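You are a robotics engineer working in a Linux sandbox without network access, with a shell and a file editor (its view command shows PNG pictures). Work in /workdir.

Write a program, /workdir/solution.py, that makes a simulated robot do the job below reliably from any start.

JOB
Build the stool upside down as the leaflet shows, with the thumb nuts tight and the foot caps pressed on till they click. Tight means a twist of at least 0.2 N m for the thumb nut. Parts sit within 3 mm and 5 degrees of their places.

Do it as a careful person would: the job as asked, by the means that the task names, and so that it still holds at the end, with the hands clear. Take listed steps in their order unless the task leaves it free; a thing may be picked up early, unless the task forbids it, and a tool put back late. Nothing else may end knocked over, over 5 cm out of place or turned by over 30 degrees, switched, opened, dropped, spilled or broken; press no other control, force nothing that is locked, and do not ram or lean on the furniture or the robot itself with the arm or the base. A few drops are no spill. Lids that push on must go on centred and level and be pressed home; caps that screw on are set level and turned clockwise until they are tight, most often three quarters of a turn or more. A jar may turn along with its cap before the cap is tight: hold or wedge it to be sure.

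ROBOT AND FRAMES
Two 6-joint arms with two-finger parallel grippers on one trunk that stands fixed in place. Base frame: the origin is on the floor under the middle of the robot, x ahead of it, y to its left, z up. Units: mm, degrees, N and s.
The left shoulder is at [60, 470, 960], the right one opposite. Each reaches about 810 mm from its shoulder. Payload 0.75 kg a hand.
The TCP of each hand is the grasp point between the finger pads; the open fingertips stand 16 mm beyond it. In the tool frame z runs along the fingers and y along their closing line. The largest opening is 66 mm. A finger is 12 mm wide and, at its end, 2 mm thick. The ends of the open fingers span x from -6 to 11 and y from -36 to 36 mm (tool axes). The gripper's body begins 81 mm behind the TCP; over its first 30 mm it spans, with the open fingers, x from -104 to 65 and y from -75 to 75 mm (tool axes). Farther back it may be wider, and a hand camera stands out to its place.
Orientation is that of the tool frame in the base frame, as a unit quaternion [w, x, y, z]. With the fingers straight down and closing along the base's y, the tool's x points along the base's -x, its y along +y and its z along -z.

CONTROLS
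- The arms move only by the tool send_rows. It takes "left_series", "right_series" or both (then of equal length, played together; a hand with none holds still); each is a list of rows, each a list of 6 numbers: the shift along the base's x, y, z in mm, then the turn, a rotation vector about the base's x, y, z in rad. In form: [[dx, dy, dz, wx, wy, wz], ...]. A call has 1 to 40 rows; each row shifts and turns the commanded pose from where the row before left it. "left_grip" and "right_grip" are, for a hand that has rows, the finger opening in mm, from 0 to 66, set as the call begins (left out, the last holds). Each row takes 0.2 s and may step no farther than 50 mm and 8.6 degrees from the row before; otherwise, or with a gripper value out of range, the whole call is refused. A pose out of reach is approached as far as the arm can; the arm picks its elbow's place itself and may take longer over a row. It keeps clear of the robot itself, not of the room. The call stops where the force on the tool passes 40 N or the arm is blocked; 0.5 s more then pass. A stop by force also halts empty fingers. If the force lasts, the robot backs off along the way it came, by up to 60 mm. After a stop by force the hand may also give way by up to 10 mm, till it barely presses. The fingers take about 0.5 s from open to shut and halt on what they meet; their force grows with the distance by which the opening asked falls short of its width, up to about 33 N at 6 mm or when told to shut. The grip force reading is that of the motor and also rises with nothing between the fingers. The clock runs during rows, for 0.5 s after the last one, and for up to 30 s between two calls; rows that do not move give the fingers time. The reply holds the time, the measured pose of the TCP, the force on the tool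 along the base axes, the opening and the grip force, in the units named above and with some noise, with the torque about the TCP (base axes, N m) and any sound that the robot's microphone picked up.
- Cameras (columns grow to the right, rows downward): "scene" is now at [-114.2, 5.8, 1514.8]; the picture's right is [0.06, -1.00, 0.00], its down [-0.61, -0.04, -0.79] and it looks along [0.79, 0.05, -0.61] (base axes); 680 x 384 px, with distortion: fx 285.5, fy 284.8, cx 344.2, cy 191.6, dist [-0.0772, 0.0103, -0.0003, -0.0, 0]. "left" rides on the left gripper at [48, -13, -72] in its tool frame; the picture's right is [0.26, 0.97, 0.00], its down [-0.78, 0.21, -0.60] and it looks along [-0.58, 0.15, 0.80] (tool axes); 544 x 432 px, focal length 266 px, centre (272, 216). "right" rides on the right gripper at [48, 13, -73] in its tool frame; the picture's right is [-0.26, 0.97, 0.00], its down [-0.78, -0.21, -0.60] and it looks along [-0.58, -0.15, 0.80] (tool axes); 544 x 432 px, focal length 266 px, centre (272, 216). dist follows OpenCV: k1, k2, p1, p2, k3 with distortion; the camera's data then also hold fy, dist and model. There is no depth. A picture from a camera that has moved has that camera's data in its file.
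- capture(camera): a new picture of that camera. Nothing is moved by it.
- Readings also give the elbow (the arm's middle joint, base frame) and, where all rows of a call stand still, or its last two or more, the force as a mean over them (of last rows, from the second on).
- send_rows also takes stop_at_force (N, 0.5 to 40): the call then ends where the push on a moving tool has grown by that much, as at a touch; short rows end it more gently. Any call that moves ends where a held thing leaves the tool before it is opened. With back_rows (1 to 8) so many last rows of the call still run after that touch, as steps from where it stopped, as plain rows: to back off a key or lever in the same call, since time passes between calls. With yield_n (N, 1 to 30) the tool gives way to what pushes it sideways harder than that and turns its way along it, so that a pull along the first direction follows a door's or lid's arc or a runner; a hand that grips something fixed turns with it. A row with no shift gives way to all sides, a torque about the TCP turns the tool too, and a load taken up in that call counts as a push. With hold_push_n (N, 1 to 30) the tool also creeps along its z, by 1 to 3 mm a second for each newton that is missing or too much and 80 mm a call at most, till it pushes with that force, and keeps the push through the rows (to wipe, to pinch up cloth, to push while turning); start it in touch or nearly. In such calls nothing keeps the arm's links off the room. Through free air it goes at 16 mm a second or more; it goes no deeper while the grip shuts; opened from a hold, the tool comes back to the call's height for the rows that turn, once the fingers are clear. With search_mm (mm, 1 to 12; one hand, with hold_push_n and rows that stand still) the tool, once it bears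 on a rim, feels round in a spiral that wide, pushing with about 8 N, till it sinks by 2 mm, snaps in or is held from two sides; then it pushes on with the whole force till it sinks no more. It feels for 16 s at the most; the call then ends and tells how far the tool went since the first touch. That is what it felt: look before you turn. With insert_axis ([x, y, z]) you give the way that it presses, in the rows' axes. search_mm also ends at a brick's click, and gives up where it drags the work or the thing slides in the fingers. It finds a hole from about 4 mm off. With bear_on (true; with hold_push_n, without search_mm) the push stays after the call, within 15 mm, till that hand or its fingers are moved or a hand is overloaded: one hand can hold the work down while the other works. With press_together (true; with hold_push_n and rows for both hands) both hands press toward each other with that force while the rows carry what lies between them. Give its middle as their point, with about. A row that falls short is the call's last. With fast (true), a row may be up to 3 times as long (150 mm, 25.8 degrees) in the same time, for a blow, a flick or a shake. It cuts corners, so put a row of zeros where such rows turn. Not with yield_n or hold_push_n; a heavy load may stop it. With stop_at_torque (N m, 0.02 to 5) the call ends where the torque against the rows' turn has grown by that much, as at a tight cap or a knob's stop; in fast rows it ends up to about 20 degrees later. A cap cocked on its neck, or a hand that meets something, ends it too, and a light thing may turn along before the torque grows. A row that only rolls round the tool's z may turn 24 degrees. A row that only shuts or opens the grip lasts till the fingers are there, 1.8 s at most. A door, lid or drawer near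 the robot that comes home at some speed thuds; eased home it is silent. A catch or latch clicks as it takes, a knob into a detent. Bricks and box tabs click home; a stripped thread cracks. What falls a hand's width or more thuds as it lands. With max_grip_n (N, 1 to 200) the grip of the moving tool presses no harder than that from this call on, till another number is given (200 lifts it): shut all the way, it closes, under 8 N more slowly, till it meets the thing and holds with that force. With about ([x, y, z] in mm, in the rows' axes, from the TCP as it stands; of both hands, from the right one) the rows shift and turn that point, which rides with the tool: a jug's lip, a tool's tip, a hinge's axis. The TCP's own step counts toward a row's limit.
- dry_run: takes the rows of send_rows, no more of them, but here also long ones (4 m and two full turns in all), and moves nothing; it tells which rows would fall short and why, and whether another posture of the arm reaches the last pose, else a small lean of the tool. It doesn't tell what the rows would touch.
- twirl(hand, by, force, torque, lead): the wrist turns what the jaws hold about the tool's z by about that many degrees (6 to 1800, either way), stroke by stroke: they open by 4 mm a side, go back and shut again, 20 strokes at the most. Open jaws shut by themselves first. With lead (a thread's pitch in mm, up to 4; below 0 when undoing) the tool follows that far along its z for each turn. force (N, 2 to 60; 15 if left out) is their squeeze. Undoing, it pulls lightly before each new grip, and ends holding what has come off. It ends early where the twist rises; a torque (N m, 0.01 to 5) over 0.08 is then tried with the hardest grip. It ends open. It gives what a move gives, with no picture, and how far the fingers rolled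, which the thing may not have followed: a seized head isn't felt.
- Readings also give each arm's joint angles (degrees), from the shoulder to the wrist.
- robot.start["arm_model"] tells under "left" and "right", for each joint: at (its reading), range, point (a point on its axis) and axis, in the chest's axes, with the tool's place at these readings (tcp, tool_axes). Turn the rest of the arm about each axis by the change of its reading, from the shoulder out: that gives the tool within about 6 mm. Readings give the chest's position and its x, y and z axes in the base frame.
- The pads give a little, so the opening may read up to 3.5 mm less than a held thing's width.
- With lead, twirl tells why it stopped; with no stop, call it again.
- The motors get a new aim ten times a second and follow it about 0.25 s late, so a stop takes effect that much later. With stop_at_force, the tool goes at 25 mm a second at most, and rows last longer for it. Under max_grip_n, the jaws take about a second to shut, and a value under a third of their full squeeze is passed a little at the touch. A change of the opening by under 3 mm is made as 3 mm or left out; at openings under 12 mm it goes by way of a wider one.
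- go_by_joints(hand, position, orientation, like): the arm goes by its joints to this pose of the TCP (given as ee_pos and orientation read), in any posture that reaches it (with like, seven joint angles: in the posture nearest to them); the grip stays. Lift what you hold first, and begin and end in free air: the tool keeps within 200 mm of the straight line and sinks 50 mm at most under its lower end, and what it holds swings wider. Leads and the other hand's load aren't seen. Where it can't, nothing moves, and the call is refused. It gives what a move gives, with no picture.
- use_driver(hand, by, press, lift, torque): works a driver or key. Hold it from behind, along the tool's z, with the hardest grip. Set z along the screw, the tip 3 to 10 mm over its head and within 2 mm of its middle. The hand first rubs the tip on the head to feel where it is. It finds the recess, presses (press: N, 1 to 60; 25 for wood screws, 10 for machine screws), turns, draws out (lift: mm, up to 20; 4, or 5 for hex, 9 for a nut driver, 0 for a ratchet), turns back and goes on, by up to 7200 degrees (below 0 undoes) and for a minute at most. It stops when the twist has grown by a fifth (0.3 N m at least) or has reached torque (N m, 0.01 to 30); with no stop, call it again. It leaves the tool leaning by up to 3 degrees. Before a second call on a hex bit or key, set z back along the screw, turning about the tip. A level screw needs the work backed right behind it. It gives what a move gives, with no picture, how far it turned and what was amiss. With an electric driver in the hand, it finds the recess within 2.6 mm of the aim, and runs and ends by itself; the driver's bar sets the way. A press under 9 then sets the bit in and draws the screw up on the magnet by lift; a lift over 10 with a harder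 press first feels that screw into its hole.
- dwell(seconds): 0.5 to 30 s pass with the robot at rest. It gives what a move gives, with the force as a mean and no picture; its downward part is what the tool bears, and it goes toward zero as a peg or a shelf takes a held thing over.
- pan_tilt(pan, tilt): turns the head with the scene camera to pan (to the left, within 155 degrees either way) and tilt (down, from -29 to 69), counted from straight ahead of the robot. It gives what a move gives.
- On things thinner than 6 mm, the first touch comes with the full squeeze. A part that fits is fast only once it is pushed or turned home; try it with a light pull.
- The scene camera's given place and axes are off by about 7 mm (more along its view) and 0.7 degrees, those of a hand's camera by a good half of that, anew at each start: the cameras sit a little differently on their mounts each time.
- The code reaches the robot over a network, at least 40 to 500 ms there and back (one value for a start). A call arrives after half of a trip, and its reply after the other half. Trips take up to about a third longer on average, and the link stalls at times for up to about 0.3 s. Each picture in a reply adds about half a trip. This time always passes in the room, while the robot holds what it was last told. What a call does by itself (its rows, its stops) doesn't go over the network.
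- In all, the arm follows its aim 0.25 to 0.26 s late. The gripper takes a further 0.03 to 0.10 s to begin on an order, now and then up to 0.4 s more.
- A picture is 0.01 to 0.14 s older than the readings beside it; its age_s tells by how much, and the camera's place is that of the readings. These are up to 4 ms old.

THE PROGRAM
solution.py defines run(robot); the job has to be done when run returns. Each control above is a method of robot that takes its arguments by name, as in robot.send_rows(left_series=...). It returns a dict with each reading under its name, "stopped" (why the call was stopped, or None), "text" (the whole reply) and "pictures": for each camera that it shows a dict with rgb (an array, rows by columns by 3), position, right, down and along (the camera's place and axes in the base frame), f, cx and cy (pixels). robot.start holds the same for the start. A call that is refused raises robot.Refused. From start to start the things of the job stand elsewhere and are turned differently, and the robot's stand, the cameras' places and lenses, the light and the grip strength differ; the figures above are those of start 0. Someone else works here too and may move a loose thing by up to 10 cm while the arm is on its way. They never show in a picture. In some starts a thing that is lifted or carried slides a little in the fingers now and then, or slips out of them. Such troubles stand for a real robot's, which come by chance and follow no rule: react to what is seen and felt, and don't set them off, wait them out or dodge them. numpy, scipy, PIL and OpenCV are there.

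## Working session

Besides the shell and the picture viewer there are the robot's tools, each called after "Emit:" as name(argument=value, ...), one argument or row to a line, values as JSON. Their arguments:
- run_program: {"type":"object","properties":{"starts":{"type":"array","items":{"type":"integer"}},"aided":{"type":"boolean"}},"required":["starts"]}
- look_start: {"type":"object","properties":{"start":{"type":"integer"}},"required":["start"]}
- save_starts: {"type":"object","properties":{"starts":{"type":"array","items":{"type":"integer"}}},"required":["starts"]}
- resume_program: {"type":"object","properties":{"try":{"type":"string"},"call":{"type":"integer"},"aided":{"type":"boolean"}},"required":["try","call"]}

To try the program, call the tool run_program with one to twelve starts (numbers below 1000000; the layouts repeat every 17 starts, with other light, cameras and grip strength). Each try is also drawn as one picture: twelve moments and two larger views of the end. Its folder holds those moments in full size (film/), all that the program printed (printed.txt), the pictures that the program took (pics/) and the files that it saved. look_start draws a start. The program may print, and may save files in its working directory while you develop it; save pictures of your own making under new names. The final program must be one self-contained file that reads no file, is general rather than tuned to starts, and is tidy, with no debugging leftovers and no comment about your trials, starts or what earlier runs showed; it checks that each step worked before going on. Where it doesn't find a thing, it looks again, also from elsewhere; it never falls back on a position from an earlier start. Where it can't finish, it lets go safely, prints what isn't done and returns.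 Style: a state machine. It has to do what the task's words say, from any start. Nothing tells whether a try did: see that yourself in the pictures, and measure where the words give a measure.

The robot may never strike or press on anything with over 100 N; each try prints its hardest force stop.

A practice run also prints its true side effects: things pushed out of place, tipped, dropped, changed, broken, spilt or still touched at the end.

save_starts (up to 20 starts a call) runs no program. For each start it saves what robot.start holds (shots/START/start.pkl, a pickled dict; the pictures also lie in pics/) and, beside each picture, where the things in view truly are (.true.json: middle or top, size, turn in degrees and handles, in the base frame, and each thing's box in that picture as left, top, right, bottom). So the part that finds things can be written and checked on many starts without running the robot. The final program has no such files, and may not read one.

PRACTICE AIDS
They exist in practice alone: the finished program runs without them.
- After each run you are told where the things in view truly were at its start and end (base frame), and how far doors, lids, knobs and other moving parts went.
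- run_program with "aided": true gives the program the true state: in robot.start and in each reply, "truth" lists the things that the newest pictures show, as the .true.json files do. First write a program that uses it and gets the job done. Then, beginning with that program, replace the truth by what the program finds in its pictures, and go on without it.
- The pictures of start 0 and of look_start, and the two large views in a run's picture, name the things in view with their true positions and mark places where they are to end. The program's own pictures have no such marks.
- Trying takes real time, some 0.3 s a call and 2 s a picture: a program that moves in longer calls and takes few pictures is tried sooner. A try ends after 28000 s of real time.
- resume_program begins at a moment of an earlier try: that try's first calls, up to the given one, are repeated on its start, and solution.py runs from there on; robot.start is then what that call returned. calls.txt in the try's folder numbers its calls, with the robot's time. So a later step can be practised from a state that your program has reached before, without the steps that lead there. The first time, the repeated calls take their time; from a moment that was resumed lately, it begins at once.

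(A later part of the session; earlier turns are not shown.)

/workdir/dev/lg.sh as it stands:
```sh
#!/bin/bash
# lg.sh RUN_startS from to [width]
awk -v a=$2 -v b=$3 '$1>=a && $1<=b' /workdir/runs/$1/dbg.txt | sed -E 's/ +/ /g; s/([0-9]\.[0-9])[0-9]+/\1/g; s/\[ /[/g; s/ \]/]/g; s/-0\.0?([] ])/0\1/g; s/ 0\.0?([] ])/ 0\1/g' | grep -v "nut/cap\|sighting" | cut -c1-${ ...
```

```bash
cd /workdir; bash dev/lg.sh 035_start237 168 300 170 | grep -v " nudge \| feel \| traces\| lower " | cut -c1-170 | head -120
```

```text
 168 302.8 follow r 3 miss [0 -0.4 1.3 0 -0.4 -0.2] F [-2.7 -1.8 -8.5]
 169 302.8 look r [-0.1 -0.2 -0.4 0 -0.1 0] seat 0.7 leg 0.6 | held 0.6 [-0.2 -0.1 0 0 0 0]
 170 304.3 follow r 1 miss [0.1 -0.3 1.4 -0.1 -0.3 -0.1] F [6.6 3.5 -7.8]
 170 304.3 joints [-10.5 -4.6 0.9 0.3 0 0.3] got [-12.4 -4.5 -3.3 -0.9 1.6 0.7]
 171 305.5 follow r 1 miss [0.0 -0.1 1.1 0 -0.2 -0.4] F [2.7 1.5 -11.3]
 171 305.5 joints [1.9 -0.1 4.2 1.3 -1.6 -0.4] got [0.0 -1.3 -1.1 0 0.0 0.2]
 172 306.6 follow r 1 miss [0.0 -0.2 0.1 -0.2 0.1 0] F [1.1 1.1 -9.8]
 172 306.6 joints [1.8 1.2 5.4 1.3 -1.7 -0.7] got [3.0 1.1 6.2 0.3 -0.5 -0.2]
 173 306.6 look r [-0.1 0 0 0 0 0] seat 0.7 leg 0.6 nut 0.4 | held 0.5 [0.5 0.7 0 -0.3 0.1 0]
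 184 319.9 >> send_rows ['stopped in row 2 (right hand): the arm was blocked; the commanded pose is now the measured one']
 185 320.9 UPSET FIT Upset('stopped in row 2 (right hand): the arm was blocked; the commanded pose is now the measured one')
 185 320.9 === REGROUP cpu 27 06:26:21
 186 320.9 look r [-0.5 -0.1 -0.6 0 0 0] seat 0.7 leg 0.6 nut 0.4 | held 0.6 [0.8 1.1 0.6 -0.4 0.2 0]
 186 320.9 route r to [711.0 -328.7 907.6] q [9. 60. 25. 10. 72. 156.] length 423 least gap 2.9
 187 324.6 follow r 5 miss [-0.1 -1.5 -0.1 0.1 0 0.0] F [-5. -3.1 -8.6]
 187 324.6 === SET_DOWN cpu 28 06:26:27
 187 324.6 route r to [711.0 -328.7 907.6] q [9. 60. 25. 10. 72. 156.] length 411 least gap 2.5
 188 330.3 follow r 23 miss [0.0 0.3 1.7 0.4 -1.0 -0.4] F [-6.5 -0.7 -8.9]
 189 330.3 look r [0.2 -0.2 0 0 0 0] leg 0.5 nut 0.7 nut 0.1 nut 0.5 | held 0.5 [1.9 -1.5 0.4 0.6 0.5 0]
 190 332.5 follow r 3 miss [0 -0.7 0 0 0.3 0.2] F [-6.6 -0.9 -7.9]
 195 339.9 follow r 9 miss [0.1 0.4 -0.7 -0.2 0.5 0.2] F [4.9 0.4 -0.7]
 196 339.9 found again nut [636.7 -201.3 739.6] -> nut [636.4 -201.2 739.5] 0 0.4 0.9 0.6
 196 339.9 look r [0.3 0.7 -0.4 0 0 0.0] leg 0.7 leg 0.6 nut 0.7 nut 0.6
 196 339.9 === CHOOSE cpu 29 06:26:40
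 196 339.9 later cap [287.7 285.3 739.6] 0.1
 196 339.9 later cap [338.6 297.8 739.6] 0.0
 196 339.9 later nut [591.0 -105.4 739.5] 3.0
 196 339.9 later nut [289.1 -126.2 739.5] 0.9
 196 339.9 later washer [400.9 -232.8 757.5] 0.0
 196 339.9 later washer [401.0 -182.9 757.5] 0.0
 196 339.9 later washer [400.6 -132.7 757.5] 0.0
 196 339.9 later washer [400.9 -282.8 757.4] 0.0
 196 339.9 later cap [476.2 279.3 739.5] 0.0
 196 339.9 later nut [636.4 -201.1 739.5] 2.1
 196 339.9 direct leg [587.9 630.9 739.6] -> [526.8 191.4 761.4] left 10.4 apart 5.5
 196 339.9 route l to [514.7 191.0 945.2] q [-41. 19. 98. 51. 39. 102.] length 478 least gap 20.7
 196 339.9 route l to [531.6 580.5 910.3] q [10. 38. 63. 9. 91. 37.] length 169 least gap 28.6
 196 339.9 === PICK cpu 31 06:26:43
 196 339.9 PICK leg [587.9 630.9 739.6] left cost 9.5 tilt 15 to [525.8 583.5 739.5] spot
 196 339.9 route r to [300. -600. 1060.] q [-28. -17. 108. 0 89. -8.] length 584 least gap 32.0
 197 349.1 follow r 15 miss [0.1 0.2 -1.2 0 0.8 0.6] F [3.1 -2.1 1.]
 197 349.1 route l to [567.6 614.8 954.8] q [14. 27. 73. 7. 66. 154.] length 401 least gap 26.6
 198 355.1 follow l 11 miss [0.2 0.3 -0.5 -0.1 0.2 0.1] F [-2.9 -0.9 0.1]
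 199 355.1 look l [-0.1 0.1 -0.1 -0.1 -0.1 0] leg 0.6
 200 357.6 follow l 6 miss [0.1 -0.1 -0.2 0 0.4 0.1] F [1.7 0.6 1.]
 201 357.6 look l [0.1 -0.1 -0.1 0.1 0 0] leg 0.6 stra 0.6
 202 359.7 follow l 4 miss [0.0 0.3 -0.4 0 0.5 -0.1] F [0. -0.1 0.8]
 203 359.7 look l [0.4 -0.2 0.9 0.1 0 0] leg 0.6 stra 0.6 stra 0.6
 204 362.1 gripped leg 15.8 33.0 [-0.2 0.3 -1.2 0 0.3 0.1]
 205 364.4 follow l 7 miss [0.0 0.1 -0.1 0 0 0.0] F [-3. -0.8 -10.2]
 206 364.4 look l [0. 0 0. 0 0. 0] leg 0.6 | held 0.6 [0.2 -0.3 0.4 0.1 0.3 0]
 206 364.4 === SET_DOWN cpu 32 06:26:57
 206 364.4 route l to [531.2 580.8 909.4] q [10. 38. 63. 9. 90. 37.] length 168 least gap 28.2
 207 369.2 follow l 7 miss [-0.1 0.5 -0.6 0.1 0.2 -0.1] F [-2.8 -0.1 -7.3]
 208 369.2 look l [-0.1 0 0.1 0 0 0.0] leg 0.6 stra 0.8 | held 0.6 [0.2 -0.2 -0.1 0.1 0 -0.1]
 209 371.4 follow l 4 miss [0 0.1 -0.1 0 0 0.1] F [0.9 0.4 -7.3]
 213 378.1 follow l 9 miss [0 -0.2 0.8 0 -0.3 0.1] F [-6.8 -1.1 -1.8]
 214 378.1 look l [-0.1 0 -0.3 0 0 0] leg 0.7 stra 0.7
 214 378.1 === CHOOSE cpu 32 06:27:08
 214 378.1 later cap [287.6 285.3 739.6] 0.1
 214 378.1 later cap [338.6 297.8 739.6] 0.0
 214 378.1 later nut [591.0 -105.3 739.5] 3.0
 214 378.1 later nut [289.1 -126.2 739.5] 0.9
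 214 378.1 later washer [400.9 -232.8 757.5] 0.0
 214 378.1 later washer [401.0 -182.8 757.5] 0.0
 214 378.1 later washer [400.6 -132.7 757.5] 0.0
 214 378.1 later washer [400.9 -282.8 757.5] 0.0
 214 378.1 later cap [476.2 279.3 739.5] 0.0
 214 378.1 later nut [636.4 -201.0 739.6] 2.1
 214 378.1 direct leg [528.9 583.5 739.5] -> [526.8 191.5 761.5] left 2.0 apart 5.0
 214 378.1 route l to [526.4 198.0 950.2] q [-25. 34. 63. -14. 77. -114.] length 726 least gap 25.7
 214 378.1 === PICK cpu 34 06:27:10
 214 378.1 PICK leg [528.9 583.5 739.5] left cost 2.0 tilt 15 to [526.8 191.5 761.5] slot
 214 378.1 route l to [516.8 560.7 954.8] q [7. 18. 88. 13. 67. 120.] length 223 least gap 23.6
 215 383.9 follow l 8 miss [0.0 -0.3 0.5 0 -0.3 -0.1] F [4.9 0.8 -0.2]
 216 383.9 look l [-0.2 -0.1 0.2 0 0 0] leg 0.7 stra 0.8 stra 0.6 cap 0.7
 217 386.5 follow l 6 miss [0.1 -0.3 0.4 0 -0.4 0] F [1.3 0.3 1.]
 218 386.5 look l [0 -0.1 -0.1 0 0.0 0] leg 0.7 stra 0.7 stra 0.6 cap 0.4
 219 388.7 follow l 4 miss [0.0 0 0.1 0 -0.4 0] F [0.4 0 1.2]
 220 388.7 look l [0 0 0.3 0 0 0] leg 0.6 stra 0.6 stra 0.6
 221 390.6 gripped leg 15.8 32.7 [0.1 0.3 -1.1 0 -0.2 0]
 222 393.0 follow l 7 miss [0.1 0 0 -0.1 -0.1 0.1] F [-0.3 -0.6 -10.1]
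 223 393.0 look l [0. 0 0. 0 0. 0] leg 0.6 | held 0.6 [0.2 0.2 -0.3 0 0.4 0.1]
 223 393.0 === FIT cpu 35 06:27:20
 223 393.0 route l to [519.9 200.5 948.7] q [-25. 32. 65. -14. 76. -114.] length 721 least gap 25.7
 224 401.8 follow l 24 miss [0.1 0 0.1 0 0 0.2] F [-5.5 2.9 -9.1]
 225 401.8 look l [0.2 0.1 0.1 0 0 0] seat 0.7 leg 0.6 leg 0.6 stra 0.6 | held 0.6 [0 0.1 0.4 0 -0.3 0]
 226 404.1 follow l 4 miss [0.0 0.4 -0.4 0.2 0.7 -0.2] F [-5.2 2.8 -8.8]
 227 404.1 look l [0 0 0 0 0 0] seat 0.7 leg 0.6 leg 0.5 stra 0.7 | held 0.6 [0.0 0 0 0 0 0]
 229 405.9 look l [0 0 0.0 0 0. 0] seat 0.8 leg 0.6 leg 0.6 stra 0.7 | held 0.6 [0 0 0 0 0 0]
 240 417.7 look l [0 0 0.1 0 0 0.0] seat 0.8 leg 0.6 leg 0.5 stra 0.8 | held 0.6 [-0.1 0 -0.1 0 -0.1 0]
 240 417.7 entered [-1.0 0.5 13.8] 1.2
 248 426.1 look l [0.1 -0.1 0.1 0 0 0] seat 0.7 leg 0.6 leg 0.5 stra 0.8 | held 0.6 [-0.8 1.8 -0.3 -0.8 -0.3 0]
 248 426.1 down [0.7 -0.2 1.3] 0.8
 251 432.2 follow l 9 miss [0 -0.3 0.1 0 0 -0.3] F [-0.7 0.7 -1.8]
 251 432.2 === CHECK cpu 37 06:27:56
 252 432.2 look l [0.0 0.1 0.2 0 0 0.0] seat 0.5 leg 0.6 cap 0.7
 252 432.2 CHECK leg 0.6 [0.9 -0.3 -0.2 0 1.1 -0.3]
 252 432.2 === CHOOSE cpu 37 06:27:57
 252 432.2 later cap [287.6 285.3 739.6] 0.1
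 252 432.2 later cap [338.6 297.8 739.6] 0.0
 252 432.2 later nut [591.0 -105.4 739.5] 3.0
 252 432.2 later nut [289.1 -126.2 739.5] 0.8
 252 432.2 later washer [400.9 -232.8 757.5] 0.0
 252 432.2 later washer [401.0 -182.8 757.5] 0.0
 252 432.2 later washer [400.6 -132.7 757.5] 0.0
 252 432.2 later washer [400.9 -282.8 757.5] 0.0
 252 432.2 later cap [476.1 279.3 739.5] 0.0
 252 432.2 later nut [636.4 -201.1 739.5] 2.1
 252 432.2 direct leg [714.9 -325.8 739.6] -> [535.2 -58.0 761.4] left 1000.8 apart 10.1
 252 432.2 route r to [621.5 -345.3 910.2] q [0 49. 50. 40. 84. -97.] length 268 least gap 13.1
 252 432.2 === PICK cpu 40 06:28:00
 252 432.2 PICK leg [714.9 -325.8 739.6] right cost 21.0 tilt 30 to [536.4 -384.1 739.5] spot
 252 432.2 route l to [300. 600. 1060.] q [29. -16. 107. 0 89. 9.] length 524 least gap 30.1
 253 439.2 follow l 14 miss [-0.1 -0.3 0.1 0.1 0 -0.1] F [3.3 1.4 1.4]
 253 439.2 route r to [675.2 -350.9 945.2] q [7. 39. 58. 15. 56. 149.] length 556 least gap 28.2
 254 445.2 follow r 15 miss [0 0 -0.5 0.1 0.2 0] F [-6.2 -0.5 -0.3]
 255 445.2 look r [-0.4 0.1 -0.1 0 0 0.0] leg 0.5 leg 0.6 nut 0.4 nut 0.5 nut 0.7
 256 447.9 follow r 6 miss [-0.1 0 0 0.0 0.1 -0.3] F [-6.1 -0.5 0]
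 257 447.9 look r [0.2 -0.3 0 0.1 0 0] leg 0.6 leg 0.6 nut 0.5 nut 0 nut 0.5
```

```bash
cd /workdir; bash dev/lg.sh 035_start237 150 186 170 | grep -v "later" | cut -c1-170 | tail -42; echo; bash dev/lg.sh 035_start237 258 385 150 | grep -v " nudge \| feel \| traces\| lower \|later\|route\|follow" | cut -c1-150 | head -90
```

```text
 162 296.1 nudge [-1.3 -0.9 0 0. 0 0.] by [0.7 -0.9 2.3] exp [-1.3 -0.9 0.1 -0.1 0.1 0.1] got [-0.5 -0.6 0.3 -0.1 0.1 0]
 162 296.1 feel [0.7 0.3 25.1 -0.4 0.8 -0.2] pent [-0.9 -0.3 -5.0]
 163 297.3 nudge [-0.7 -0.3 0 0. 0 0.] by [-0.4 1.0 1.7] exp [-0.7 -0.4 0 0 0.1 0] got [0.7 0.4 3.8 0.1 -0.1 -0.1]
 163 297.3 feel [1.5 0.8 29.0 -0.3 0.6 -0.3] pent [-0.1 0 -3.5]
 164 298.4 nudge [-1.5 -0.8 -11.2 0 0. 0] by [1.4 -1.6 -5.0] exp [-1.4 -0.9 -10.9 -0.3 0.4 0.2] got [-4.9 -4.8 -26.7 -1.1 1.6 0.1]
 166 300.8 follow r 3 miss [0.0 0.8 -1.3 0 0.6 0.2] F [-6.9 -4.4 -8.3]
 167 300.8 look r [-0.4 0 -0.1 0 0 0] seat 0.6 leg 0.6 nut 0.4 | held 0.6 [0.2 0 0.0 0 0.0 0]
 168 302.8 follow r 3 miss [0 -0.4 1.3 0 -0.4 -0.2] F [-2.7 -1.8 -8.5]
 169 302.8 look r [-0.1 -0.2 -0.4 0 -0.1 0] seat 0.7 leg 0.6 | held 0.6 [-0.2 -0.1 0 0 0 0]
 170 304.3 follow r 1 miss [0.1 -0.3 1.4 -0.1 -0.3 -0.1] F [6.6 3.5 -7.8]
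 170 304.3 joints [-10.5 -4.6 0.9 0.3 0 0.3] got [-12.4 -4.5 -3.3 -0.9 1.6 0.7]
 171 305.5 follow r 1 miss [0.0 -0.1 1.1 0 -0.2 -0.4] F [2.7 1.5 -11.3]
 171 305.5 joints [1.9 -0.1 4.2 1.3 -1.6 -0.4] got [0.0 -1.3 -1.1 0 0.0 0.2]
 172 306.6 follow r 1 miss [0.0 -0.2 0.1 -0.2 0.1 0] F [1.1 1.1 -9.8]
 172 306.6 joints [1.8 1.2 5.4 1.3 -1.7 -0.7] got [3.0 1.1 6.2 0.3 -0.5 -0.2]
 173 306.6 look r [-0.1 0 0 0 0 0] seat 0.7 leg 0.6 nut 0.4 | held 0.5 [0.5 0.7 0 -0.3 0.1 0]
 173 306.6 feel [2.6 0.2 7.6 -0.8 0.9 0.2] pent [-0.1 0 -2.5]
 174 308.2 nudge [-2.6 -0.2 -2.6 0 0. 0] by [-3.2 3.1 3.] exp [-2.5 0 -3.4 -0.3 0.3 0] got [-3.2 2.0 1.0 0 0.2 -0.2]
 174 308.2 feel [-0.6 2.2 8.6 -0.8 1.2 0] pent [1.6 -0.4 0.7]
 175 309.3 nudge [0.6 -2.2 -3.0 0 0. 0] by [2.0 -3.8 -1.6] exp [0.7 -2.1 -3.0 -0.1 0 0.1] got [-0.7 -2.3 -7.9 -0.3 0.4 0.1]
 175 309.3 feel [-1.3 -0.1 0.6 -1.2 1.6 0.1] pent [0.6 -0.8 -0.7]
 176 310.4 nudge [1.3 0.1 -0.3 0 0. 0] by [-0.3 3.8 -5.3] exp [1.1 0.3 -0.1 0 -0.1 0] got [1.3 1.5 -1.3 0.2 -0.2 0]
 176 310.4 feel [0 1.4 -0.6 -1.0 1.4 0.1] pent [1.2 -0.4 -1.4]
 177 311.5 nudge [0. -1.4 -0.3 0 0. 0] by [2.2 -2.9 0.8] exp [0.0 -1.4 -0.1 0 0 0.0] got [1.1 -0.8 2.6 0.1 -0.1 0]
 177 311.5 feel [1.1 0.5 2.0 -0.9 1.3 0.1] pent [0.4 -0.5 -0.3]
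 178 312.6 nudge [-1.1 -0.5 -0.4 0 0. 0] by [-1.0 -0.8 4.5] exp [-1.0 -0.7 -0.1 -0.1 0.1 0] got [-0.8 -2.1 0.5 -0.2 0.2 0]
 178 312.6 feel [0.2 -1.5 2.6 -1.1 1.5 0] pent [1.3 0.1 2.0]
 179 313.8 nudge [-0.2 1.5 -0.6 0 0. 0] by [-2.6 3.0 -0.1] exp [-0.2 1.5 -0.7 0 0 0] got [-1.0 0.9 0.4 0 0.0 0]
 179 313.8 feel [-0.7 -0.5 3.0 -1.1 1.5 0.1] pent [1.1 -0.1 -0.5]
 180 314.9 nudge [0.7 0.5 -0.8 0 0. 0] by [0.2 -0.1 -1.3] exp [0.7 0.5 -1.0 0 0 -0.1] got [0.9 1.2 -2.1 0.1 0 -0.1]
 180 314.9 feel [0.2 0.6 0.8 -1.0 1.5 0] pent [-0.1 -1.6 -3.3]
 181 316.0 nudge [-0.2 -0.6 0 0. 0 0.] by [2.0 -3.0 1.2] exp [-0.2 -0.6 -0.1 0 0 0.1] got [1.9 -0.6 8.4 0.3 -0.5 0.2]
 181 316.0 feel [2.1 0 9.3 -0.6 0.9 0.3] pent [0.5 -1.0 -1.4]
 182 317.1 nudge [-2.1 0 -3.3 0 0. 0] by [-2.5 2.3 2.0] exp [-2.1 0 -3.3 -0.2 0.3 -0.1] got [-2.4 -1.1 -7.9 -0.3 0.8 -0.3]
 182 317.1 feel [-0.3 -1.1 1.3 -1.0 1.7 0] pent [0.1 -0.7 -1.1]
 183 318.3 nudge [0.3 1.1 -0.3 0 0. 0] by [-0.1 0.6 -2.4] exp [0.4 1.1 -0.5 0 -0.1 0] got [0.2 1.1 -1.0 0.2 0.1 -0.3]
 183 318.3 feel [0 0 0.3 -0.7 1.8 -0.3] pent [-0.4 -1.3 -1.8]
 184 319.9 >> send_rows ['stopped in row 2 (right hand): the arm was blocked; the commanded pose is now the measured one']
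 185 320.9 UPSET FIT Upset('stopped in row 2 (right hand): the arm was blocked; the commanded pose is now the measured one')
 185 320.9 === REGROUP cpu 27 06:26:21
 186 320.9 look r [-0.5 -0.1 -0.6 0 0 0] seat 0.7 leg 0.6 nut 0.4 | held 0.6 [0.8 1.1 0.6 -0.4 0.2 0]
 186 320.9 route r to [711.0 -328.7 907.6] q [9. 60. 25. 10. 72. 156.] length 423 least gap 2.9

 259 450.2 look r [-0.1 -0.2 0.3 0 0 0] leg 0.6 leg 0.7 nut 0.5 nut 0.7
 264 456.9 gripped leg 15.8 32.9 [0.5 0.5 2.8 0 0.3 0.2]
 266 459.2 found again nut [591.0 -105.4 739.5] -> nut [590.9 -105.2 739.6] 0 0.4 0.9 0.6
 266 459.2 in hand 0.4 -> 0.6 [6.0 0.2 1.6 -0.1 2.1 0]
 266 459.2 look r [0.1 0.1 0 0 0 0] leg 0.5 nut 0.5 nut 0.5 | held 0.5 [13.7 1.1 4.3 -0.3 5.7 0]
 268 462.3 look r [0. 0 0.1 0 0. 0] leg 0 leg 0.5 nut 0.5 nut 0.8 | held 0.5 [0.8 0.1 0.4 0 0.2 -0.2]
 270 465.1 in hand 0.5 -> 0.5 [0.3 0.1 -0.9 0 -0.1 0]
 270 465.1 look r [-0.1 0.1 -0.5 0 0 0] wash 0 leg 0 leg 0.5 nut 0.3 wash 1.0 nut 0.5 | held 0.5 [-0.2 -0.2 0.2 0.1 0.1 0]
 272 468.1 look r [0.0 0 0.0 0 0.0 0] wash 0 leg 0 leg 0.5 wash 0.9 | held 0.5 [-0.1 0 0.4 0 0.1 -0.1]
 274 471.1 gone leg [657.8 -399.7 740.3] 0 -0.0
 274 471.1 look r [0.0 0 0 0 0 0] wash 0.1 leg 0 leg 0.6 wash 0.8 wash 0.8 | held 0.6 [-2.3 0 -0.7 0 -1.0 0]
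 276 474.8 look r [0.1 0 0.1 0 0 0] wash 0.1 leg 0.6 wash 0.8 wash 0.8 | held 0.6 [-0.3 -0.1 0.1 0 0 0.1]
 276 474.8 === SET_DOWN cpu 44 06:28:46
 277 474.8 look r [0.0 0 0 0.0 0 0] wash 0.1 leg 0.6 wash 0.8 wash 0.8 | held 0.6 [0 0 0.1 0 0.0 0]
 288 490.0 found again washer board [406.9 -208.3 739.8] -> washer board [398.9 -211.3 739.8] 1 0.1 0.7 0.6
 288 490.0 look r [-0.7 0.3 0.2 0 -0.2 0] wash 0.6 leg 0.6 nut 0.6 wash 0.7 wash 0.9 wash 0.7
 288 490.0 === CHOOSE cpu 46 06:29:01
 288 490.0 === SEARCH cpu 46 06:29:01
 290 495.6 found again cap [348.7 603.3 739.8] -> cap [347.5 601.4 739.8] 8 0.2 0.9 0.5
 290 495.6 overlook seat 0.6 wash 0.6 leg 0.7 leg 0.6 leg 0.6 stra 0.7 stra 0.6 cap 0.4 cap 0.6 nut 0.6 cap 0.5 nut 0.6 nut 0.6 wash 0.7 wash 0.9 wash
 290 495.6 === CHOOSE cpu 47 06:29:05
 290 495.6 === RECOVER cpu 47 06:29:05
 291 495.6 found again nut [591.0 -105.2 739.8] -> cap [585.6 -103.3 739.8] 38 0.2 0.6 0.6
 291 495.6 overlook seat 0.6 wash 0.6 leg 0.7 leg 0.6 leg 0.6 stra 0.6 stra 0.6 cap 0.5 cap 0.6 cap 0.6 cap 0.5 nut 0.7 nut 0.6 wash 0.7 wash 0.9 wash
 293 500.4 look r [0.7 0 0.1 0 0 0] leg 0.6 nut 0.6 nut 0.4
 295 504.3 look r [0.3 0.6 0.4 0.1 -0.1 0] leg 0.6 nut 0.6 wash 0.8
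 297 510.1 look r [1.0 0.1 0.2 0 0.1 0.1] wash 0.3 leg 0.7 nut 0.6 wash 0.9
 297 510.1 sized up leg 0.4 0.7 lean 0 [636.3 -419.1 828.5]
 297 510.1 === CHOOSE cpu 51 06:29:20
 297 510.1 === SEARCH cpu 51 06:29:20
 299 516.3 overlook seat 0.6 wash 0.6 leg 0.7 leg 0.6 leg 0.6 stra 0.7 stra 0.6 cap 0.6 cap 0.6 cap 0.6 cap 0.5 nut 0.7 nut 0.6 wash 0.6 wash 0.9 wash
 301 522.0 look l [-0.4 0 -0.2 0 -0.1 0] seat 0.7 leg 0.7 cap 0.4
 303 526.2 look l [-0.2 -0.3 -0.3 0 0 0] seat 0.7 leg 0.7 leg 0.7 cap 0.5
 305 531.9 found again cap [347.8 602.0 739.6] -> cap [349.4 603.3 739.6] -5 0.3 0.9 0.5
 305 531.9 look l [0.3 -0.5 -0.2 0 0 0] stra 0.4 cap 0.5
 307 535.1 look l [0.0 0 0.1 0 0 0] seat 0.8 leg 0.9 stra 0.8 stra 0.8 cap 0.6 cap 0.5 cap 0.7
 309 539.7 look l [-0.3 -0.1 0.4 0.1 -0.1 0] seat 0.3 leg 0.6 stra 0.6 cap 0.4 cap 0.6 cap 0.5
 312 553.2 found again cap [584.9 -103.6 739.4] -> nut [590.7 -105.6 739.4] 0 0.1 0.7 0.6
 312 553.2 look r [-0.4 -0.3 -0.5 0 0.1 0] seat 0.7 wash 0.4 nut 0.6 wash 0.8 wash 0.7
 312 553.2 === CHOOSE cpu 54 06:29:58
 312 553.2 direct leg [540.8 -386.0 739.4] -> [285.1 -66.2 761.0] right 3.4 apart 5.1
 312 553.2 === PICK cpu 54 06:29:59
 312 553.2 PICK leg [540.8 -386.0 739.4] right cost 3.4 tilt 10 to [285.1 -66.2 761.0] slot
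 314 557.9 look r [0.4 0.2 -0.6 0.1 0 0] wash 0.6 leg 0.7 wash 0.7 wash 0.6 wash 0.7 nut 0.4 leg 0.5
 316 560.7 found again washer board [399.2 -207.2 739.5] -> washer board [398.1 -207.2 739.4] 0 0.2 0.6 0.4
 316 560.7 look r [0.2 0 0.1 0 0 0] wash 0.4 leg 0.6 nut 0.6 nut 0.5 wash 0.8 wash 0.7 wash 0.7 wash 0.7 nut 0.6 leg 0.5
 318 563.4 look r [0 0 0.5 0 0 0] seat 0.9 wash 0.3 leg 0.6 nut 0.3 wash 0.7 wash 0.7 wash 0.6 wash 0.8 nut 0.4 leg 0.5
 320 566.8 gripped leg 15.8 33.6 [-0.6 0.7 -1.3 0.1 0.1 0.1]
 322 569.1 in hand 0.5 -> 0.5 [0.2 0.1 -0.6 0 -0.1 -0.1]
 322 569.1 look r [0 -0.1 0 0 0.1 0] wash 0.6 leg 0.5 nut 0.5 leg 0.4 | held 0.5 [0.2 0 -0.9 0 0 0]
 322 569.1 === FIT cpu 56 06:30:18
 324 574.4 in hand 0.5 -> 0.6 [0.1 0.1 -0.9 -0.1 2.3 0.2]
 324 574.4 look r [0.1 0 0.2 0 0.0 0] seat 0.7 wash 0.2 leg 0.5 leg 0.5 nut 0.6 wash 0.8 wash 0.7 | held 0.4 [0.1 0.1 0.3 -0.1 0.1 0.1]
 326 577.5 in hand 0.5 -> 0.6 [0.2 0.2 -0.9 -0.1 3.0 0.2]
 326 577.5 look r [0. 0.2 0 0.0 0 0] seat 0.7 wash 0.3 leg 0.5 leg 0.6 nut 0.7 wash 0.8 | held 0.5 [0.0 0 0.1 0 0.2 0]
 327 577.5 in hand 0.5 -> 0.5 [0 0 0 0 0 0]
 327 577.5 look r [0.0 0 0 0 0 0] seat 0.8 wash 0.2 leg 0.5 leg 0.6 nut 0.7 wash 0.8 | held 0.5 [0.0 0 -0.1 0 0.3 0]
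 336 588.3 in hand 0.5 -> 0.6 [0.2 0.2 -0.9 -0.1 1.7 0.1]
 336 588.3 look r [0 0.1 0 0 0 0] seat 0.7 wash 0.2 leg 0.5 leg 0.6 nut 0.6 wash 0.9 | held 0.5 [-2.8 0 -0.4 0 -1.2 0]
 338 590.5 in hand 0.5 -> 0.5 [0 0 0.2 0 -0.4 0]
 338 590.5 look r [0.0 0 0.0 0 0 0] seat 0.7 wash 0.2 leg 0.5 leg 0.6 nut 0.6 wash 1.0 wash 0.8 | held 0.5 [0 0 0.0 0 0 0.0]
 339 590.5 in hand 0.5 -> 0.5 [-0.2 -0.1 0.5 0 -0.2 0]
 339 590.5 look r [0. 0 0 0 0 0] seat 0.7 wash 0.2 leg 0.5 leg 0.6 nut 0.6 wash 1.0 wash 0.8 | held 0.5 [0 0 0 0 0 0.0]
 342 594.7 in hand 0.5 -> 0.5 [0.0 0 -0.2 0 0 0]
 342 594.7 look r [0 0 0.1 0 0 0] seat 0.8 wash 0.1 leg 0.5 leg 0.5 nut 0.7 wash 0.9 | held 0.5 [0.0 0 0.0 0 0 0]
 342 594.7 entered [0.5 -0.1 15.5] 0.2
 346 598.9 in hand 0.5 -> 0.5 [0.1 0 -0.2 0 -0.3 0]
 346 598.9 look r [0 0 0 0 0 0] seat 0.7 wash 0.1 leg 0.5 leg 0.6 nut 0.7 wash 0.9 | held 0.5 [0.8 0.2 0.1 -0.1 0.3 0]
 346 598.9 down [-0.3 -1.2 0.1] 0.3
 349 605.1 === CHECK cpu 62 06:31:10
 350 605.1 look r [-0.2 0.4 0 0 0 0] seat 0.8 wash 0.2 leg 0.7 leg 0.7 nut 0.7 wash 0.9
 350 605.1 CHECK leg 0.7 [-0.4 -0.8 0.9 -0.4 -1.0 -0.1]
 350 605.1 === CHOOSE cpu 62 06:31:12
 350 605.1 direct leg [584.8 -394.9 739.2] -> [534.8 -58.1 761.0] right 10.0 apart 7.7
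 350 605.1 === PICK cpu 66 06:31:16
 350 605.1 PICK leg [584.8 -394.9 739.2] right cost 10.0 tilt 35 to [534.8 -58.1 761.0] slot
 352 616.2 look r [0.0 0 0.3 0 0.1 0] leg 0.6
 354 618.8 look r [0.0 0 0.1 0 0 0] leg 0.6
 356 620.9 look r [0.0 0 0.1 0 0 0] leg 0.6
 360 626.1 gripped leg 15.8 33.1 [-0.2 0.1 1.1 -0.3 0.5 -0.5]
 362 628.5 look r [0. 0 0. 0 0. 0] leg 0.6 | held 0.6 [1.0 -1.3 -1.4 0.8 0.5 0.2]
 362 628.5 === FIT cpu 66 06:31:32
 364 638.4 look r [0. 0 0. 0 0. 0] seat 0.2 leg 0.6 | held 0.6 [0.6 -0.5 -0.4 0 0.2 -0.3]
 365 638.4 found again cap [349.3 603.4 739.3] -> cap [349.1 605.7 739.3] -18 0.4 0.9 0.5
 365 638.4 overlook seat 0.6 wash 0.7 leg 0.8 leg 0.6 leg 0.6 stra 0.7 stra 0.6 cap 0.5 cap 0.6 nut 0.5 cap 0.5 nut 0.7 nut 0.5 wash 0.8 wash 0.9 wash
 366 638.4 look r [0 0 0 0 0. 0] seat 0.2 leg 0.6 | held 0.6 [0 0 0 0 0 0]
 366 638.4 UPSET FIT Upset('the stool is not where it was')
 366 638.4 === REGROUP cpu 68 06:31:45
 367 638.4 look r [0 0 0 0 0. 0] seat 0.2 leg 0.6 | held 0.6 [0.0 0 0 0 0. 0]
 367 638.4 === SET_DOWN cpu 70 06:31:48
```

```bash
cd /workdir; f() { bash dev/lg.sh $1 $2 $3 160 | grep -v " nudge \| feel \| traces\| lower \|later\|follow" | cut -c1-160; echo; }; f 035_start222 140 170 | tail -32; f 035_start230 262 290 | tail -28
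```

```text
 142 188.2 === CHECK cpu 16 06:24:36
 143 188.2 look r [0 0 0.1 0 0 0.0] seat 0.8 wash 0.8 leg 0.6 nut 0.9 nut 0.9 wash 1.0
 143 188.2 CHECK leg 0.6 [2.1 -0.7 0.6 -0.1 0 0.5]
 143 188.2 === CHOOSE cpu 17 06:24:37
 143 188.2 direct leg [642.3 -133.6 739.1] -> [523.7 -65.3 761.0] left 1000.3 apart 10.2
 143 188.2 route r to [680.3 -407.4 909.2] q [19. 61. 29. -45. 83. 83.] length 600 least gap -2.9
 143 188.2 no way [642.3 -133.6 739.1] [684.1 -414.2 739.2]
 143 188.2 route r to [658.2 -334.7 903.9] q [27. 65. 24. -50. 89. -92.] length 309 least gap 16.4
 143 188.2 === PICK cpu 20 06:24:40
 143 188.2 PICK leg [642.3 -133.6 739.1] right cost 28.3 tilt 50 to [664.2 -345.8 739.2] spot
 143 188.2 route r to [575.1 -113.7 924.0] q [47. 46. 57. -51. 61. -97.] length 351 least gap 41.4
 145 197.7 look r [0.4 0.3 0.3 0.1 0 -0.2] seat 0.6 leg 0.7
 147 199.9 look r [0.0 0 -0.1 0 0 0] seat 0.7 leg 0.7
 149 201.7 look r [-0.3 0.2 0 0 0 0] seat 0.9 leg 0.7
 152 205.2 gripped leg 15.9 27.5 [0.0 1.4 -0.4 -0.1 0.4 0]
 154 207.4 look r [0.4 0 0 0 0 0] seat 0.9 leg 0.9 | held 0.9 [0.8 -0.4 0.1 0.3 0.3 0]
 154 207.4 === SET_DOWN cpu 20 06:24:57
 154 207.4 route r to [658.2 -334.6 903.1] q [27. 67. 20. -49. 91. -93.] length 260 least gap 14.1
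 156 210.9 look r [0. 0 0. 0 0. 0] leg 0.9 | held 0.9 [0.2 0.2 0.4 -0.1 0.2 0]
 159 214.8 UPSET SET_DOWN NoWay('out of reach')
 159 214.8 === REGROUP cpu 21 06:25:05
 163 218.9 look r [0.3 -0.2 0.2 0 0 0] leg 0.7 nut 0.8
 163 218.9 === CHOOSE cpu 21 06:25:08
 163 218.9 direct leg [657.7 -349.6 739.1] -> [523.6 -65.4 761.3] right 7.3 apart 8.1
 163 218.9 route r to [516.0 -65.4 949.5] q [46. 51. 32. -15. 84. -133.] length 784 least gap 31.0
 163 218.9 === PICK cpu 22 06:25:09
 163 218.9 PICK leg [657.7 -349.6 739.1] right cost 7.3 tilt 20 to [523.6 -65.4 761.3] slot
 163 218.9 route r to [628.4 -365.5 951.7] q [8. 35. 60. 8. 66. 158.] length 632 least gap 7.3
 166 231.3 look r [0.1 0 -0.3 0 0 0] leg 0.7
 168 233.5 look r [0 -0.4 -0.3 0 0 0] wash 0.6 leg 0.7
 170 235.3 look r [0 0.1 0 0 0 0] wash 0.7 leg 0.8

 263 362.2 gripped leg 16.0 32.4 [1.3 2.8 0 -0.1 0.5 0.1]
 265 364.4 in hand 0.3 -> 0.5 [3.4 2.5 8.9 -9.8 2.1 2.8]
 265 364.4 look l [0. 0 0. 0 0. 0] leg 0.3 | held 0.2 [0 0 0 0 0. 0]
 267 366.8 in hand 0.3 -> 0.5 [0 -0.9 7.7 -8.3 0.5 4.2]
 267 366.8 look l [0. 0 0. 0 0. 0] leg 0.3 | held 0.3 [3.6 3.8 4.4 -1.7 2.1 -1.]
 269 369.3 in hand 0.3 -> 0.4 [-0.5 -0.6 7.6 -6.5 0.1 3.3]
 269 369.3 look l [0. 0 0. 0 0. 0] leg 0.3 | held 0.3 [0.4 0.4 0.9 -0.7 0.4 0.1]
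 271 371.6 in hand 0.3 -> 0.6 [-0.7 -0.9 6.1 -8.1 -0.2 3.9]
 271 371.6 look l [0. 0 0. 0 0. 0] leg 0.6 | held 0.6 [-0.4 -1.5 6.1 -11.2 0.5 5.5]
 273 375.9 look l [0. 0 0. 0 0. 0] leg 0.6 | held 0.6 [-2.2 -1.2 -4.8 -0.2 -2.2 0.6]
 275 378.3 look l [0. 0 0. 0 0. 0] leg 0.6 | held 0.6 [-0.8 -0.7 -1.9 -0.3 -0.8 0.4]
 275 378.3 === SET_DOWN cpu 37 06:27:33
 276 378.3 look l [0. 0 0. 0 0. 0] leg 0.6 | held 0.6 [0.0 -0.1 0 -0.2 0 0.1]
 278 381.4 UPSET SET_DOWN NoWay('out of reach')
 278 381.4 === REGROUP cpu 37 06:27:36
 282 385.7 look l [0 0 0 0 -0.1 0] leg 0.8
 282 385.7 === CHOOSE cpu 38 06:27:39
 282 385.7 direct leg [612.5 370.8 740.0] -> [568.0 121.3 762.1] left 10.5 apart 6.2
 282 385.7 route l to [567.7 124.3 952.1] q [-28. 54. 28. -22. 86. 61.] length 659 least gap 24.9
 282 385.7 route l to [545.1 494.6 911.9] q [-1. 39. 61. 7. 93. -151.] length 433 least gap 25.8
 282 385.7 === PICK cpu 42 06:27:43
 282 385.7 PICK leg [612.5 370.8 740.0] left cost 10.5 tilt 25 to [568.0 121.3 762.1] slot
 282 385.7 route l to [603.5 337.0 951.9] q [-23. 50. 35. 25. 98. -95.] length 397 least gap 11.7
 284 396.9 look l [-0.2 0.1 0.1 0 0 0] leg 0.6 cap 0.5
 286 399.2 look l [0.3 0.1 0.3 0 0 0] leg 0.6 cap 0.6
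 288 401.3 look l [0 0 -0.2 0 0 0] leg 0.7 cap 0.6
```

```bash
cd /workdir; grep -n "===\|gone\|new \|sized\|UPSET\|found again\|PICK " runs/035_start223/dbg.txt | awk '$0 ~ /^[0-9]+: *[0-9]+ / {print}' | sed 's/^[0-9]*://' | awk '$1>=330 && $1<=590' | cut -c1-150 | head -70; grep "new nut\|new cap" runs/035_start223/dbg.txt | head -12 | cut -c1-100
```

```text
 332  591.5 === FIT cpu 48 06:30:05
 352  627.4 === CHECK cpu 50 06:30:56
 353  627.4 === CHOOSE cpu 50 06:30:57
 353  627.4 === PICK cpu 51 06:30:57
 353  627.4 PICK strap [497.88 353.95 753.1 ] left cost 3.3 tilt 20 to [497.29  24.83 764.07] slot
 365  648.6 === FIT cpu 52 06:31:14
 384  675.0 === CHECK cpu 54 06:31:45
 385  675.0 === CHOOSE cpu 54 06:31:46
 385  675.0 === PICK cpu 54 06:31:46
 385  675.0 PICK strap [444.06 357.26 753.05] left cost 2.1 tilt 0 to [358.88  20.91 763.97] slot
 389  686.4   gone cap [465.76 539.32 739.17] 0.4117647058823529 0.16
 394  693.4 === FIT cpu 55 06:32:00
 414  726.5 === CHECK cpu 58 06:32:58
 415  726.5 === CHOOSE cpu 58 06:32:59
 415  726.5 === SEARCH cpu 58 06:32:59
 417  733.0   gone nut [509.93 424.25 739.08] 0.0 -0.07
 417  733.0   gone washer [311.68 572.92 739.07] 0.125 -0.12
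 425  748.4   new cap [466.66 539.22 739.02] 70 0.58
 428  758.4   new washer [ 495.74 -312.64  757.  ] -1 0.89
 428  758.4 === CHOOSE cpu 60 06:33:27
 428  758.4 === RECOVER cpu 60 06:33:27
 437  782.9   found again cap [384.01 280.74 738.93] -> cap [384.67 280.44 739.02] -4 0.45614035087719296 0.87 0.66
 447  808.4   sized up nut 0.13 0.30 lean 42 [906.53 223.71 758.54]
 490  944.0   found again cap [378.74 229.43 739.18] -> cap [378.53 228.22 739.17] -5 0.6086956521739131 0.23 0.64
 496  966.5   gone cap [384.89 280.52 739.14] 0.4444444444444444 0.22
 507 1003.2   sized up cap 0.31 0.59 lean 0 [384.6  280.31 751.07]
 535 1095.1   found again nut [ 395.82 -411.47  739.2 ] -> nut [ 395.59 -411.91  739.18] 0 0.3055555555555556 0.72 0.48
 538 1107.5   found again nut [ 340.52 -178.44  739.19] -> nut [ 341.24 -178.18  739.26] 0 0.4666666666666667 0.77 0.61
 542 1119.5   found again washer board [ 477.26 -238.97  740.6 ] -> washer board [ 475.47 -239.52  739.3 ] 0 0.43859649122807015 0.69 0.73
 551 1151.3   found again cap [383.5  280.   739.05] -> cap [384.61 280.58 739.33] 1 0.3968253968253968 0.97 0.62
 551 1151.3   sized up nut -2.56 0.25 lean 135 [336.44 204.74 769.75]
 574 1236.6   sized up nut 0.25 0.50 lean 0 [ 504.74 -370.23  746.93]
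 574 1236.6 === CHOOSE cpu 109 06:39:45
 574 1236.6 === PICK cpu 111 06:39:47
 574 1236.6 PICK washer [ 483.21 -263.97  757.12] right cost 0.6 tilt 0 to [359.72 -49.33 769.24] slot
 583 1254.0 === FIT cpu 112 06:40:00
   8   17.8   new cap [379.37 278.07 739.99] 39 0.53
   8   17.8   new nut [349.6  -69.88 739.99] -0 0.61
   8   17.8   new cap [374.59 226.49 739.99] 46 0.56
   8   17.8   new nut [497.01 422.73 739.99] 0 0.51
  10   21.6   new cap [358.19 -16.28 739.34] 21 0.49
  12   27.0   new cap [464.49 537.48 739.71] -6 0.45
  17   37.8   new nut [ 394.75 -416.05  739.91] 0 0.68
  17   37.8   new nut [ 381.03 -316.09  739.91] -0 0.67
 425  748.4   new cap [466.66 539.22 739.02] 70 0.58
```

```bash
cd /workdir; bash dev/lg.sh 035_start223 415 432 170 | grep -v "follow" | cut -c1-170; cat src/f_find.py | sed -n 1,110p; python3 dev/ov.py 1 035_start223:417
```

```text
 415 726.5 look l [-0.4 -0.1 0.1 0 0 0] seat 0.7 wash 0.7 leg 0.6 leg 0.8 leg 0.9 stra 0.8 nut 0.5 stra 0.4 cap 0.4 wash 0.7 wash 0.7
 415 726.5 CHECK strap 0.8 [-0.9 -1.2 -0.2 0 -0.2 -0.3]
 415 726.5 === CHOOSE cpu 58 06:32:59
 415 726.5 === SEARCH cpu 58 06:32:59
 415 726.5 route l to [300. 600. 1060.] q [28. -14. 106. 0 89. 8.] length 784 least gap 41.5
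 417 733.0 gone nut [509.9 424.2 739.0] 0 -0.0
 417 733.0 gone washer [311.6 572.9 739.0] 0.1 -0.1
 417 733.0 overlook seat 0.8 wash 0.4 leg 0.7 leg 0.7 leg 0.6 leg 0.7 stra 0.6 cap 0.5 nut 0.4 cap 0.4 nut 0 stra 0.6 cap 0.5 wash 0.1 nut 0 nut 0 wash 0.7 wash 0.8 wash 
 417 733.0 route l to [517.1 424.2 840.4] q [-5. 31. 88. 0 61. -5.] length 389 least gap 62.0
 419 737.3 look l [0. 0 0. 0 0. 0] 
 419 737.3 route l to [472.9 539.3 844.0] q [10. 24. 99. 0 57. 10.] length 125 least gap 62.0
 421 740.0 look l [0. 0 0. 0 0. 0] 
 421 740.0 route l to [318.8 572.9 832.9] q [22. 5. 133. 0 42. 22.] length 161 least gap 62.0
 423 742.9 look l [0. 0 0. 0 0. 0] 
 423 742.9 route l to [476.0 557.3 831.6] q [17. 33. 88. -11. 70. 142.] length 271 least gap 62.0
 425 748.4 new cap [466.6 539.2 739.0] 70 0.5
 425 748.4 look l [-0.4 0 0.3 0 0 0] seat 0.3 cap 0.3 cap 0.6 cap 0.5
 425 748.4 route l to [300. 600. 1060.] q [28. -14. 106. 0 89. 8.] length 405 least gap 55.5
 426 754.5 route r to [484.6 -238.7 833.1] q [29. 36. 81. 0 63. 29.] length 528 least gap 55.8
 428 758.4 new washer [495.7 -312.6 757.] -1 0.8
 428 758.4 look r [0.2 -0.1 -0.4 0 -0.1 0] seat 1.0 wash 0.9 wash 0.8 wash 0.9 wash 0.9 wash 0.8
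 428 758.4 === CHOOSE cpu 60 06:33:27
 428 758.4 === RECOVER cpu 60 06:33:27
 428 758.4 route r to [300. -600. 1060.] q [-27. -16. 107. 0 89. -7.] length 526 least gap 54.8
 429 763.1 route l to [500.3 424.2 908.3] q [-5. 23. 88. 0 69. -5.] length 336 least gap 62.0
 431 766.1 look l [-0.1 -0.2 -0.1 0 0 0.0] cap 0.5
 431 766.1 traces
 431 766.1 route l to [300. 600. 1060.] q [28. -14. 106. 0 89. 8.] length 336 least gap 62.0


# ---------------------------------------------------------------- spotting things in a picture

def tint(picture, paint, points):
    """From 1 where the picture shows this paint at these points to -1 where it shows another; 0 where it can't tell."""
    pixels = picture.project(points)
    shade = read_at(picture.paint[paint], pixels) * (read_at(picture.claimed, pixels) == 0)
    return np.clip(3 * shade - 1, -1, 1) * picture.shows(pixels)


def claim(picture, things, margin=1):
    """Sets aside the pixels that these things account for."""
    picture.claimed[:] = 0
    for thing in things:
        for box in thing.kind.boxes:
            picture.cover(picture.claimed, thing.place(grid(*box)), margin)


def likeness(picture, kind, pose):
    """How well the colours in the picture suit a thing at this pose, up to 1."""
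    return (tint(picture, kind.paint, pose(kind.inside)).mean(-1) - tint(picture, kind.paint, pose(kind.outside)).mean(-1)) / 2


def contrast(picture, kind, near, poses, reach):
    """For each of many poses near one, how well the colour changes across the thing's outline, within so many pixels."""
    total = np.zeros(poses.t.shape[:-1])
    for paint, points, normals in Edges(picture, kind.shape, near, 2, step=5.0).rims:
        pixels = picture.project(poses(points))
        inner, outer = (read_at(picture.shade(paint, reach / 2.5), pixels + side * reach * normals / 2) for side in (-1, 1))
        total += np.sum((inner - outer) * picture.shows(pixels), -1)
    return total


def hunt(picture, things, moves, low, high):
    """Of the moves made from numbers between these bounds, the one after which the things' outlines suit the picture best."""
    dice, found = np.random.default_rng(0), Pose()
    tries = dice.uniform(low, high, (3000, len(low)))
    for reach in (9, 6, 4, 2.5):
        moved = moves(tries)
        best = np.argsort(-sum(contrast(picture, t.kind, found * t.place, moved * t.place, reach) for t in things))[:int(8 * reach)]
        found = moved[best[0]]
        tries = np.clip(dice.normal(tries[dice.choice(best, 1500)], reach * np.subtract(high, low) / 200), low, high)
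    return found


def shine(picture, kind, pose):
    """How much lighter than its surroundings a thing at this pose is, as a logarithm."""
    inside, outside = (np.median(read_at(picture.grey, picture.project(pose(points)))) for points in (kind.inside, kind.outside))
    return math.log(inside / outside)


def spot(picture, kind, area, level, least):
    """Likely poses of upright things of this kind in an area (x0, x1, y0, y1) at this height, the likeliest first."""
    probes = np.vstack([kind.inside, kind.outside])
    weights = np.r_[np.full(len(kind.inside), 0.5 / len(kind.inside)), np.full(len(kind.outside), -0.5 / len(kind.outside))]
    radius = np.linalg.norm(probes[:, :2], axis=1).max()
    step = float(np.clip(radius / 30, 2.5, 5))
    pad = int(radius / step) + 1
    xs, ys = (np.arange(low - pad * step, high + pad * step, step) for low, high in np.reshape(area, (2, 2)))
    floor = np.stack(np.meshgrid(xs, ys, [level], indexing="ij"), -1)[:, :, 0]
    layers = {z: tint(picture, kind.paint, floor + z * Z).astype(np.float32) for z in np.unique(probes[:, 2])}
    rows, columns = len(xs) - 2 * pad, len(ys) - 2 * pad
    yaws = np.arange(0, kind.period, math.degrees(2 * step / radius)) if radius > 40 else np.zeros(1)
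    best, best_yaw = np.full((2, rows, columns), -1, np.float32)
    for yaw in yaws:
        places = np.round(probes @ about(2, yaw).T[:, :2] / step).astype(int) + pad
        total = np.zeros((rows, columns), np.float32)
        for (i, j), z, weight in zip(places, probes[:, 2], weights.tolist()):
            total += weight * layers[z][i:i + rows, j:j + columns]
        best_yaw[total > best] = yaw
        best = np.maximum(best, total)
    found = []
    apart = 1.4 * np.min(np.ptp(kind.corners, axis=0)[:2]) / 2 + 4
    for i, j in sorted(np.argwhere((best == ndimage.maximum_filter(best, 5)) & (best > least)), key=lambda k: -best[tuple(k)]):
        pose = Pose.flat(*floor[i + pad, j + pad], best_yaw[i, j])
        if all(np.linalg.norm(pose.t - other.t) > apart for other in found):
            found.append(pose)
    return found


def fit_alone(pictures, kind, pose, sigmas, screens=(), pivot=None):
    """Fits one shape, free by so much in the pivot's frame, to pictures whose cameras are known.
    Returns its pose, its support, and how close the fit is."""
    start, pivot = pose, pivot or Pose(None, pose.t)
    root = np.linalg.inv(carried(pivot.r, pose.t - pivot.t) * np.maximum(sigmas, 1e-5))
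    prior = root.T @ root
    for reach in (5, 3, 2, 2):
        found = [(Edges(picture, kind.shape, pose, reach, screens, 2.0), picture) for picture in pictures]
        found = [(edges, picture) for edges, picture in found if edges.expected >= 12 and len(edges.points) >= 5]
        if not found:
            return pose, 0.0, 0.0
        for scale in (0.5, 0.3):
            normal, pull = map(sum, zip(*(edges.equations(picture, pose, reach * scale) for edges, picture in found)))
            pose = pose.nudged(-np.linalg.solve(normal + prior, pull + prior @ pose.minus(start)))
    return pose, *np.mean([(edges.support(picture, pose), edges.closeness(picture, pose)) for edges, picture in found], 0)


def blots(picture, kind, level):
    """The middles, at this height, of the unclaimed patches of a thing's paint that are not too large or small for it."""
    mask = (picture.paint[kind.paint] > 0.45) & (picture.claimed == 0) & (picture.blocked == 0)
    _, _, stats, pixels = cv2.connectedComponentsWithStats(cv2.morphologyEx(mask.astype(np.uint8), cv2.MORPH_OPEN, np.ones((2, 2))))
    points = picture.on_level(pixels[1:], level)
    scale = picture.pose.inv(points)[:, 2] / picture.f
    areas, spans = stats[1:, cv2.CC_STAT_AREA] * scale ** 2, stats[1:, 2:4].max(1) * scale
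    if kind.small:
        return points[(areas > (25 if kind is WASHER else 130)) & (spans > 11) & (spans < 75)]
    return points[(areas > 600) & (spans > 35) & (spans < 330)]
```

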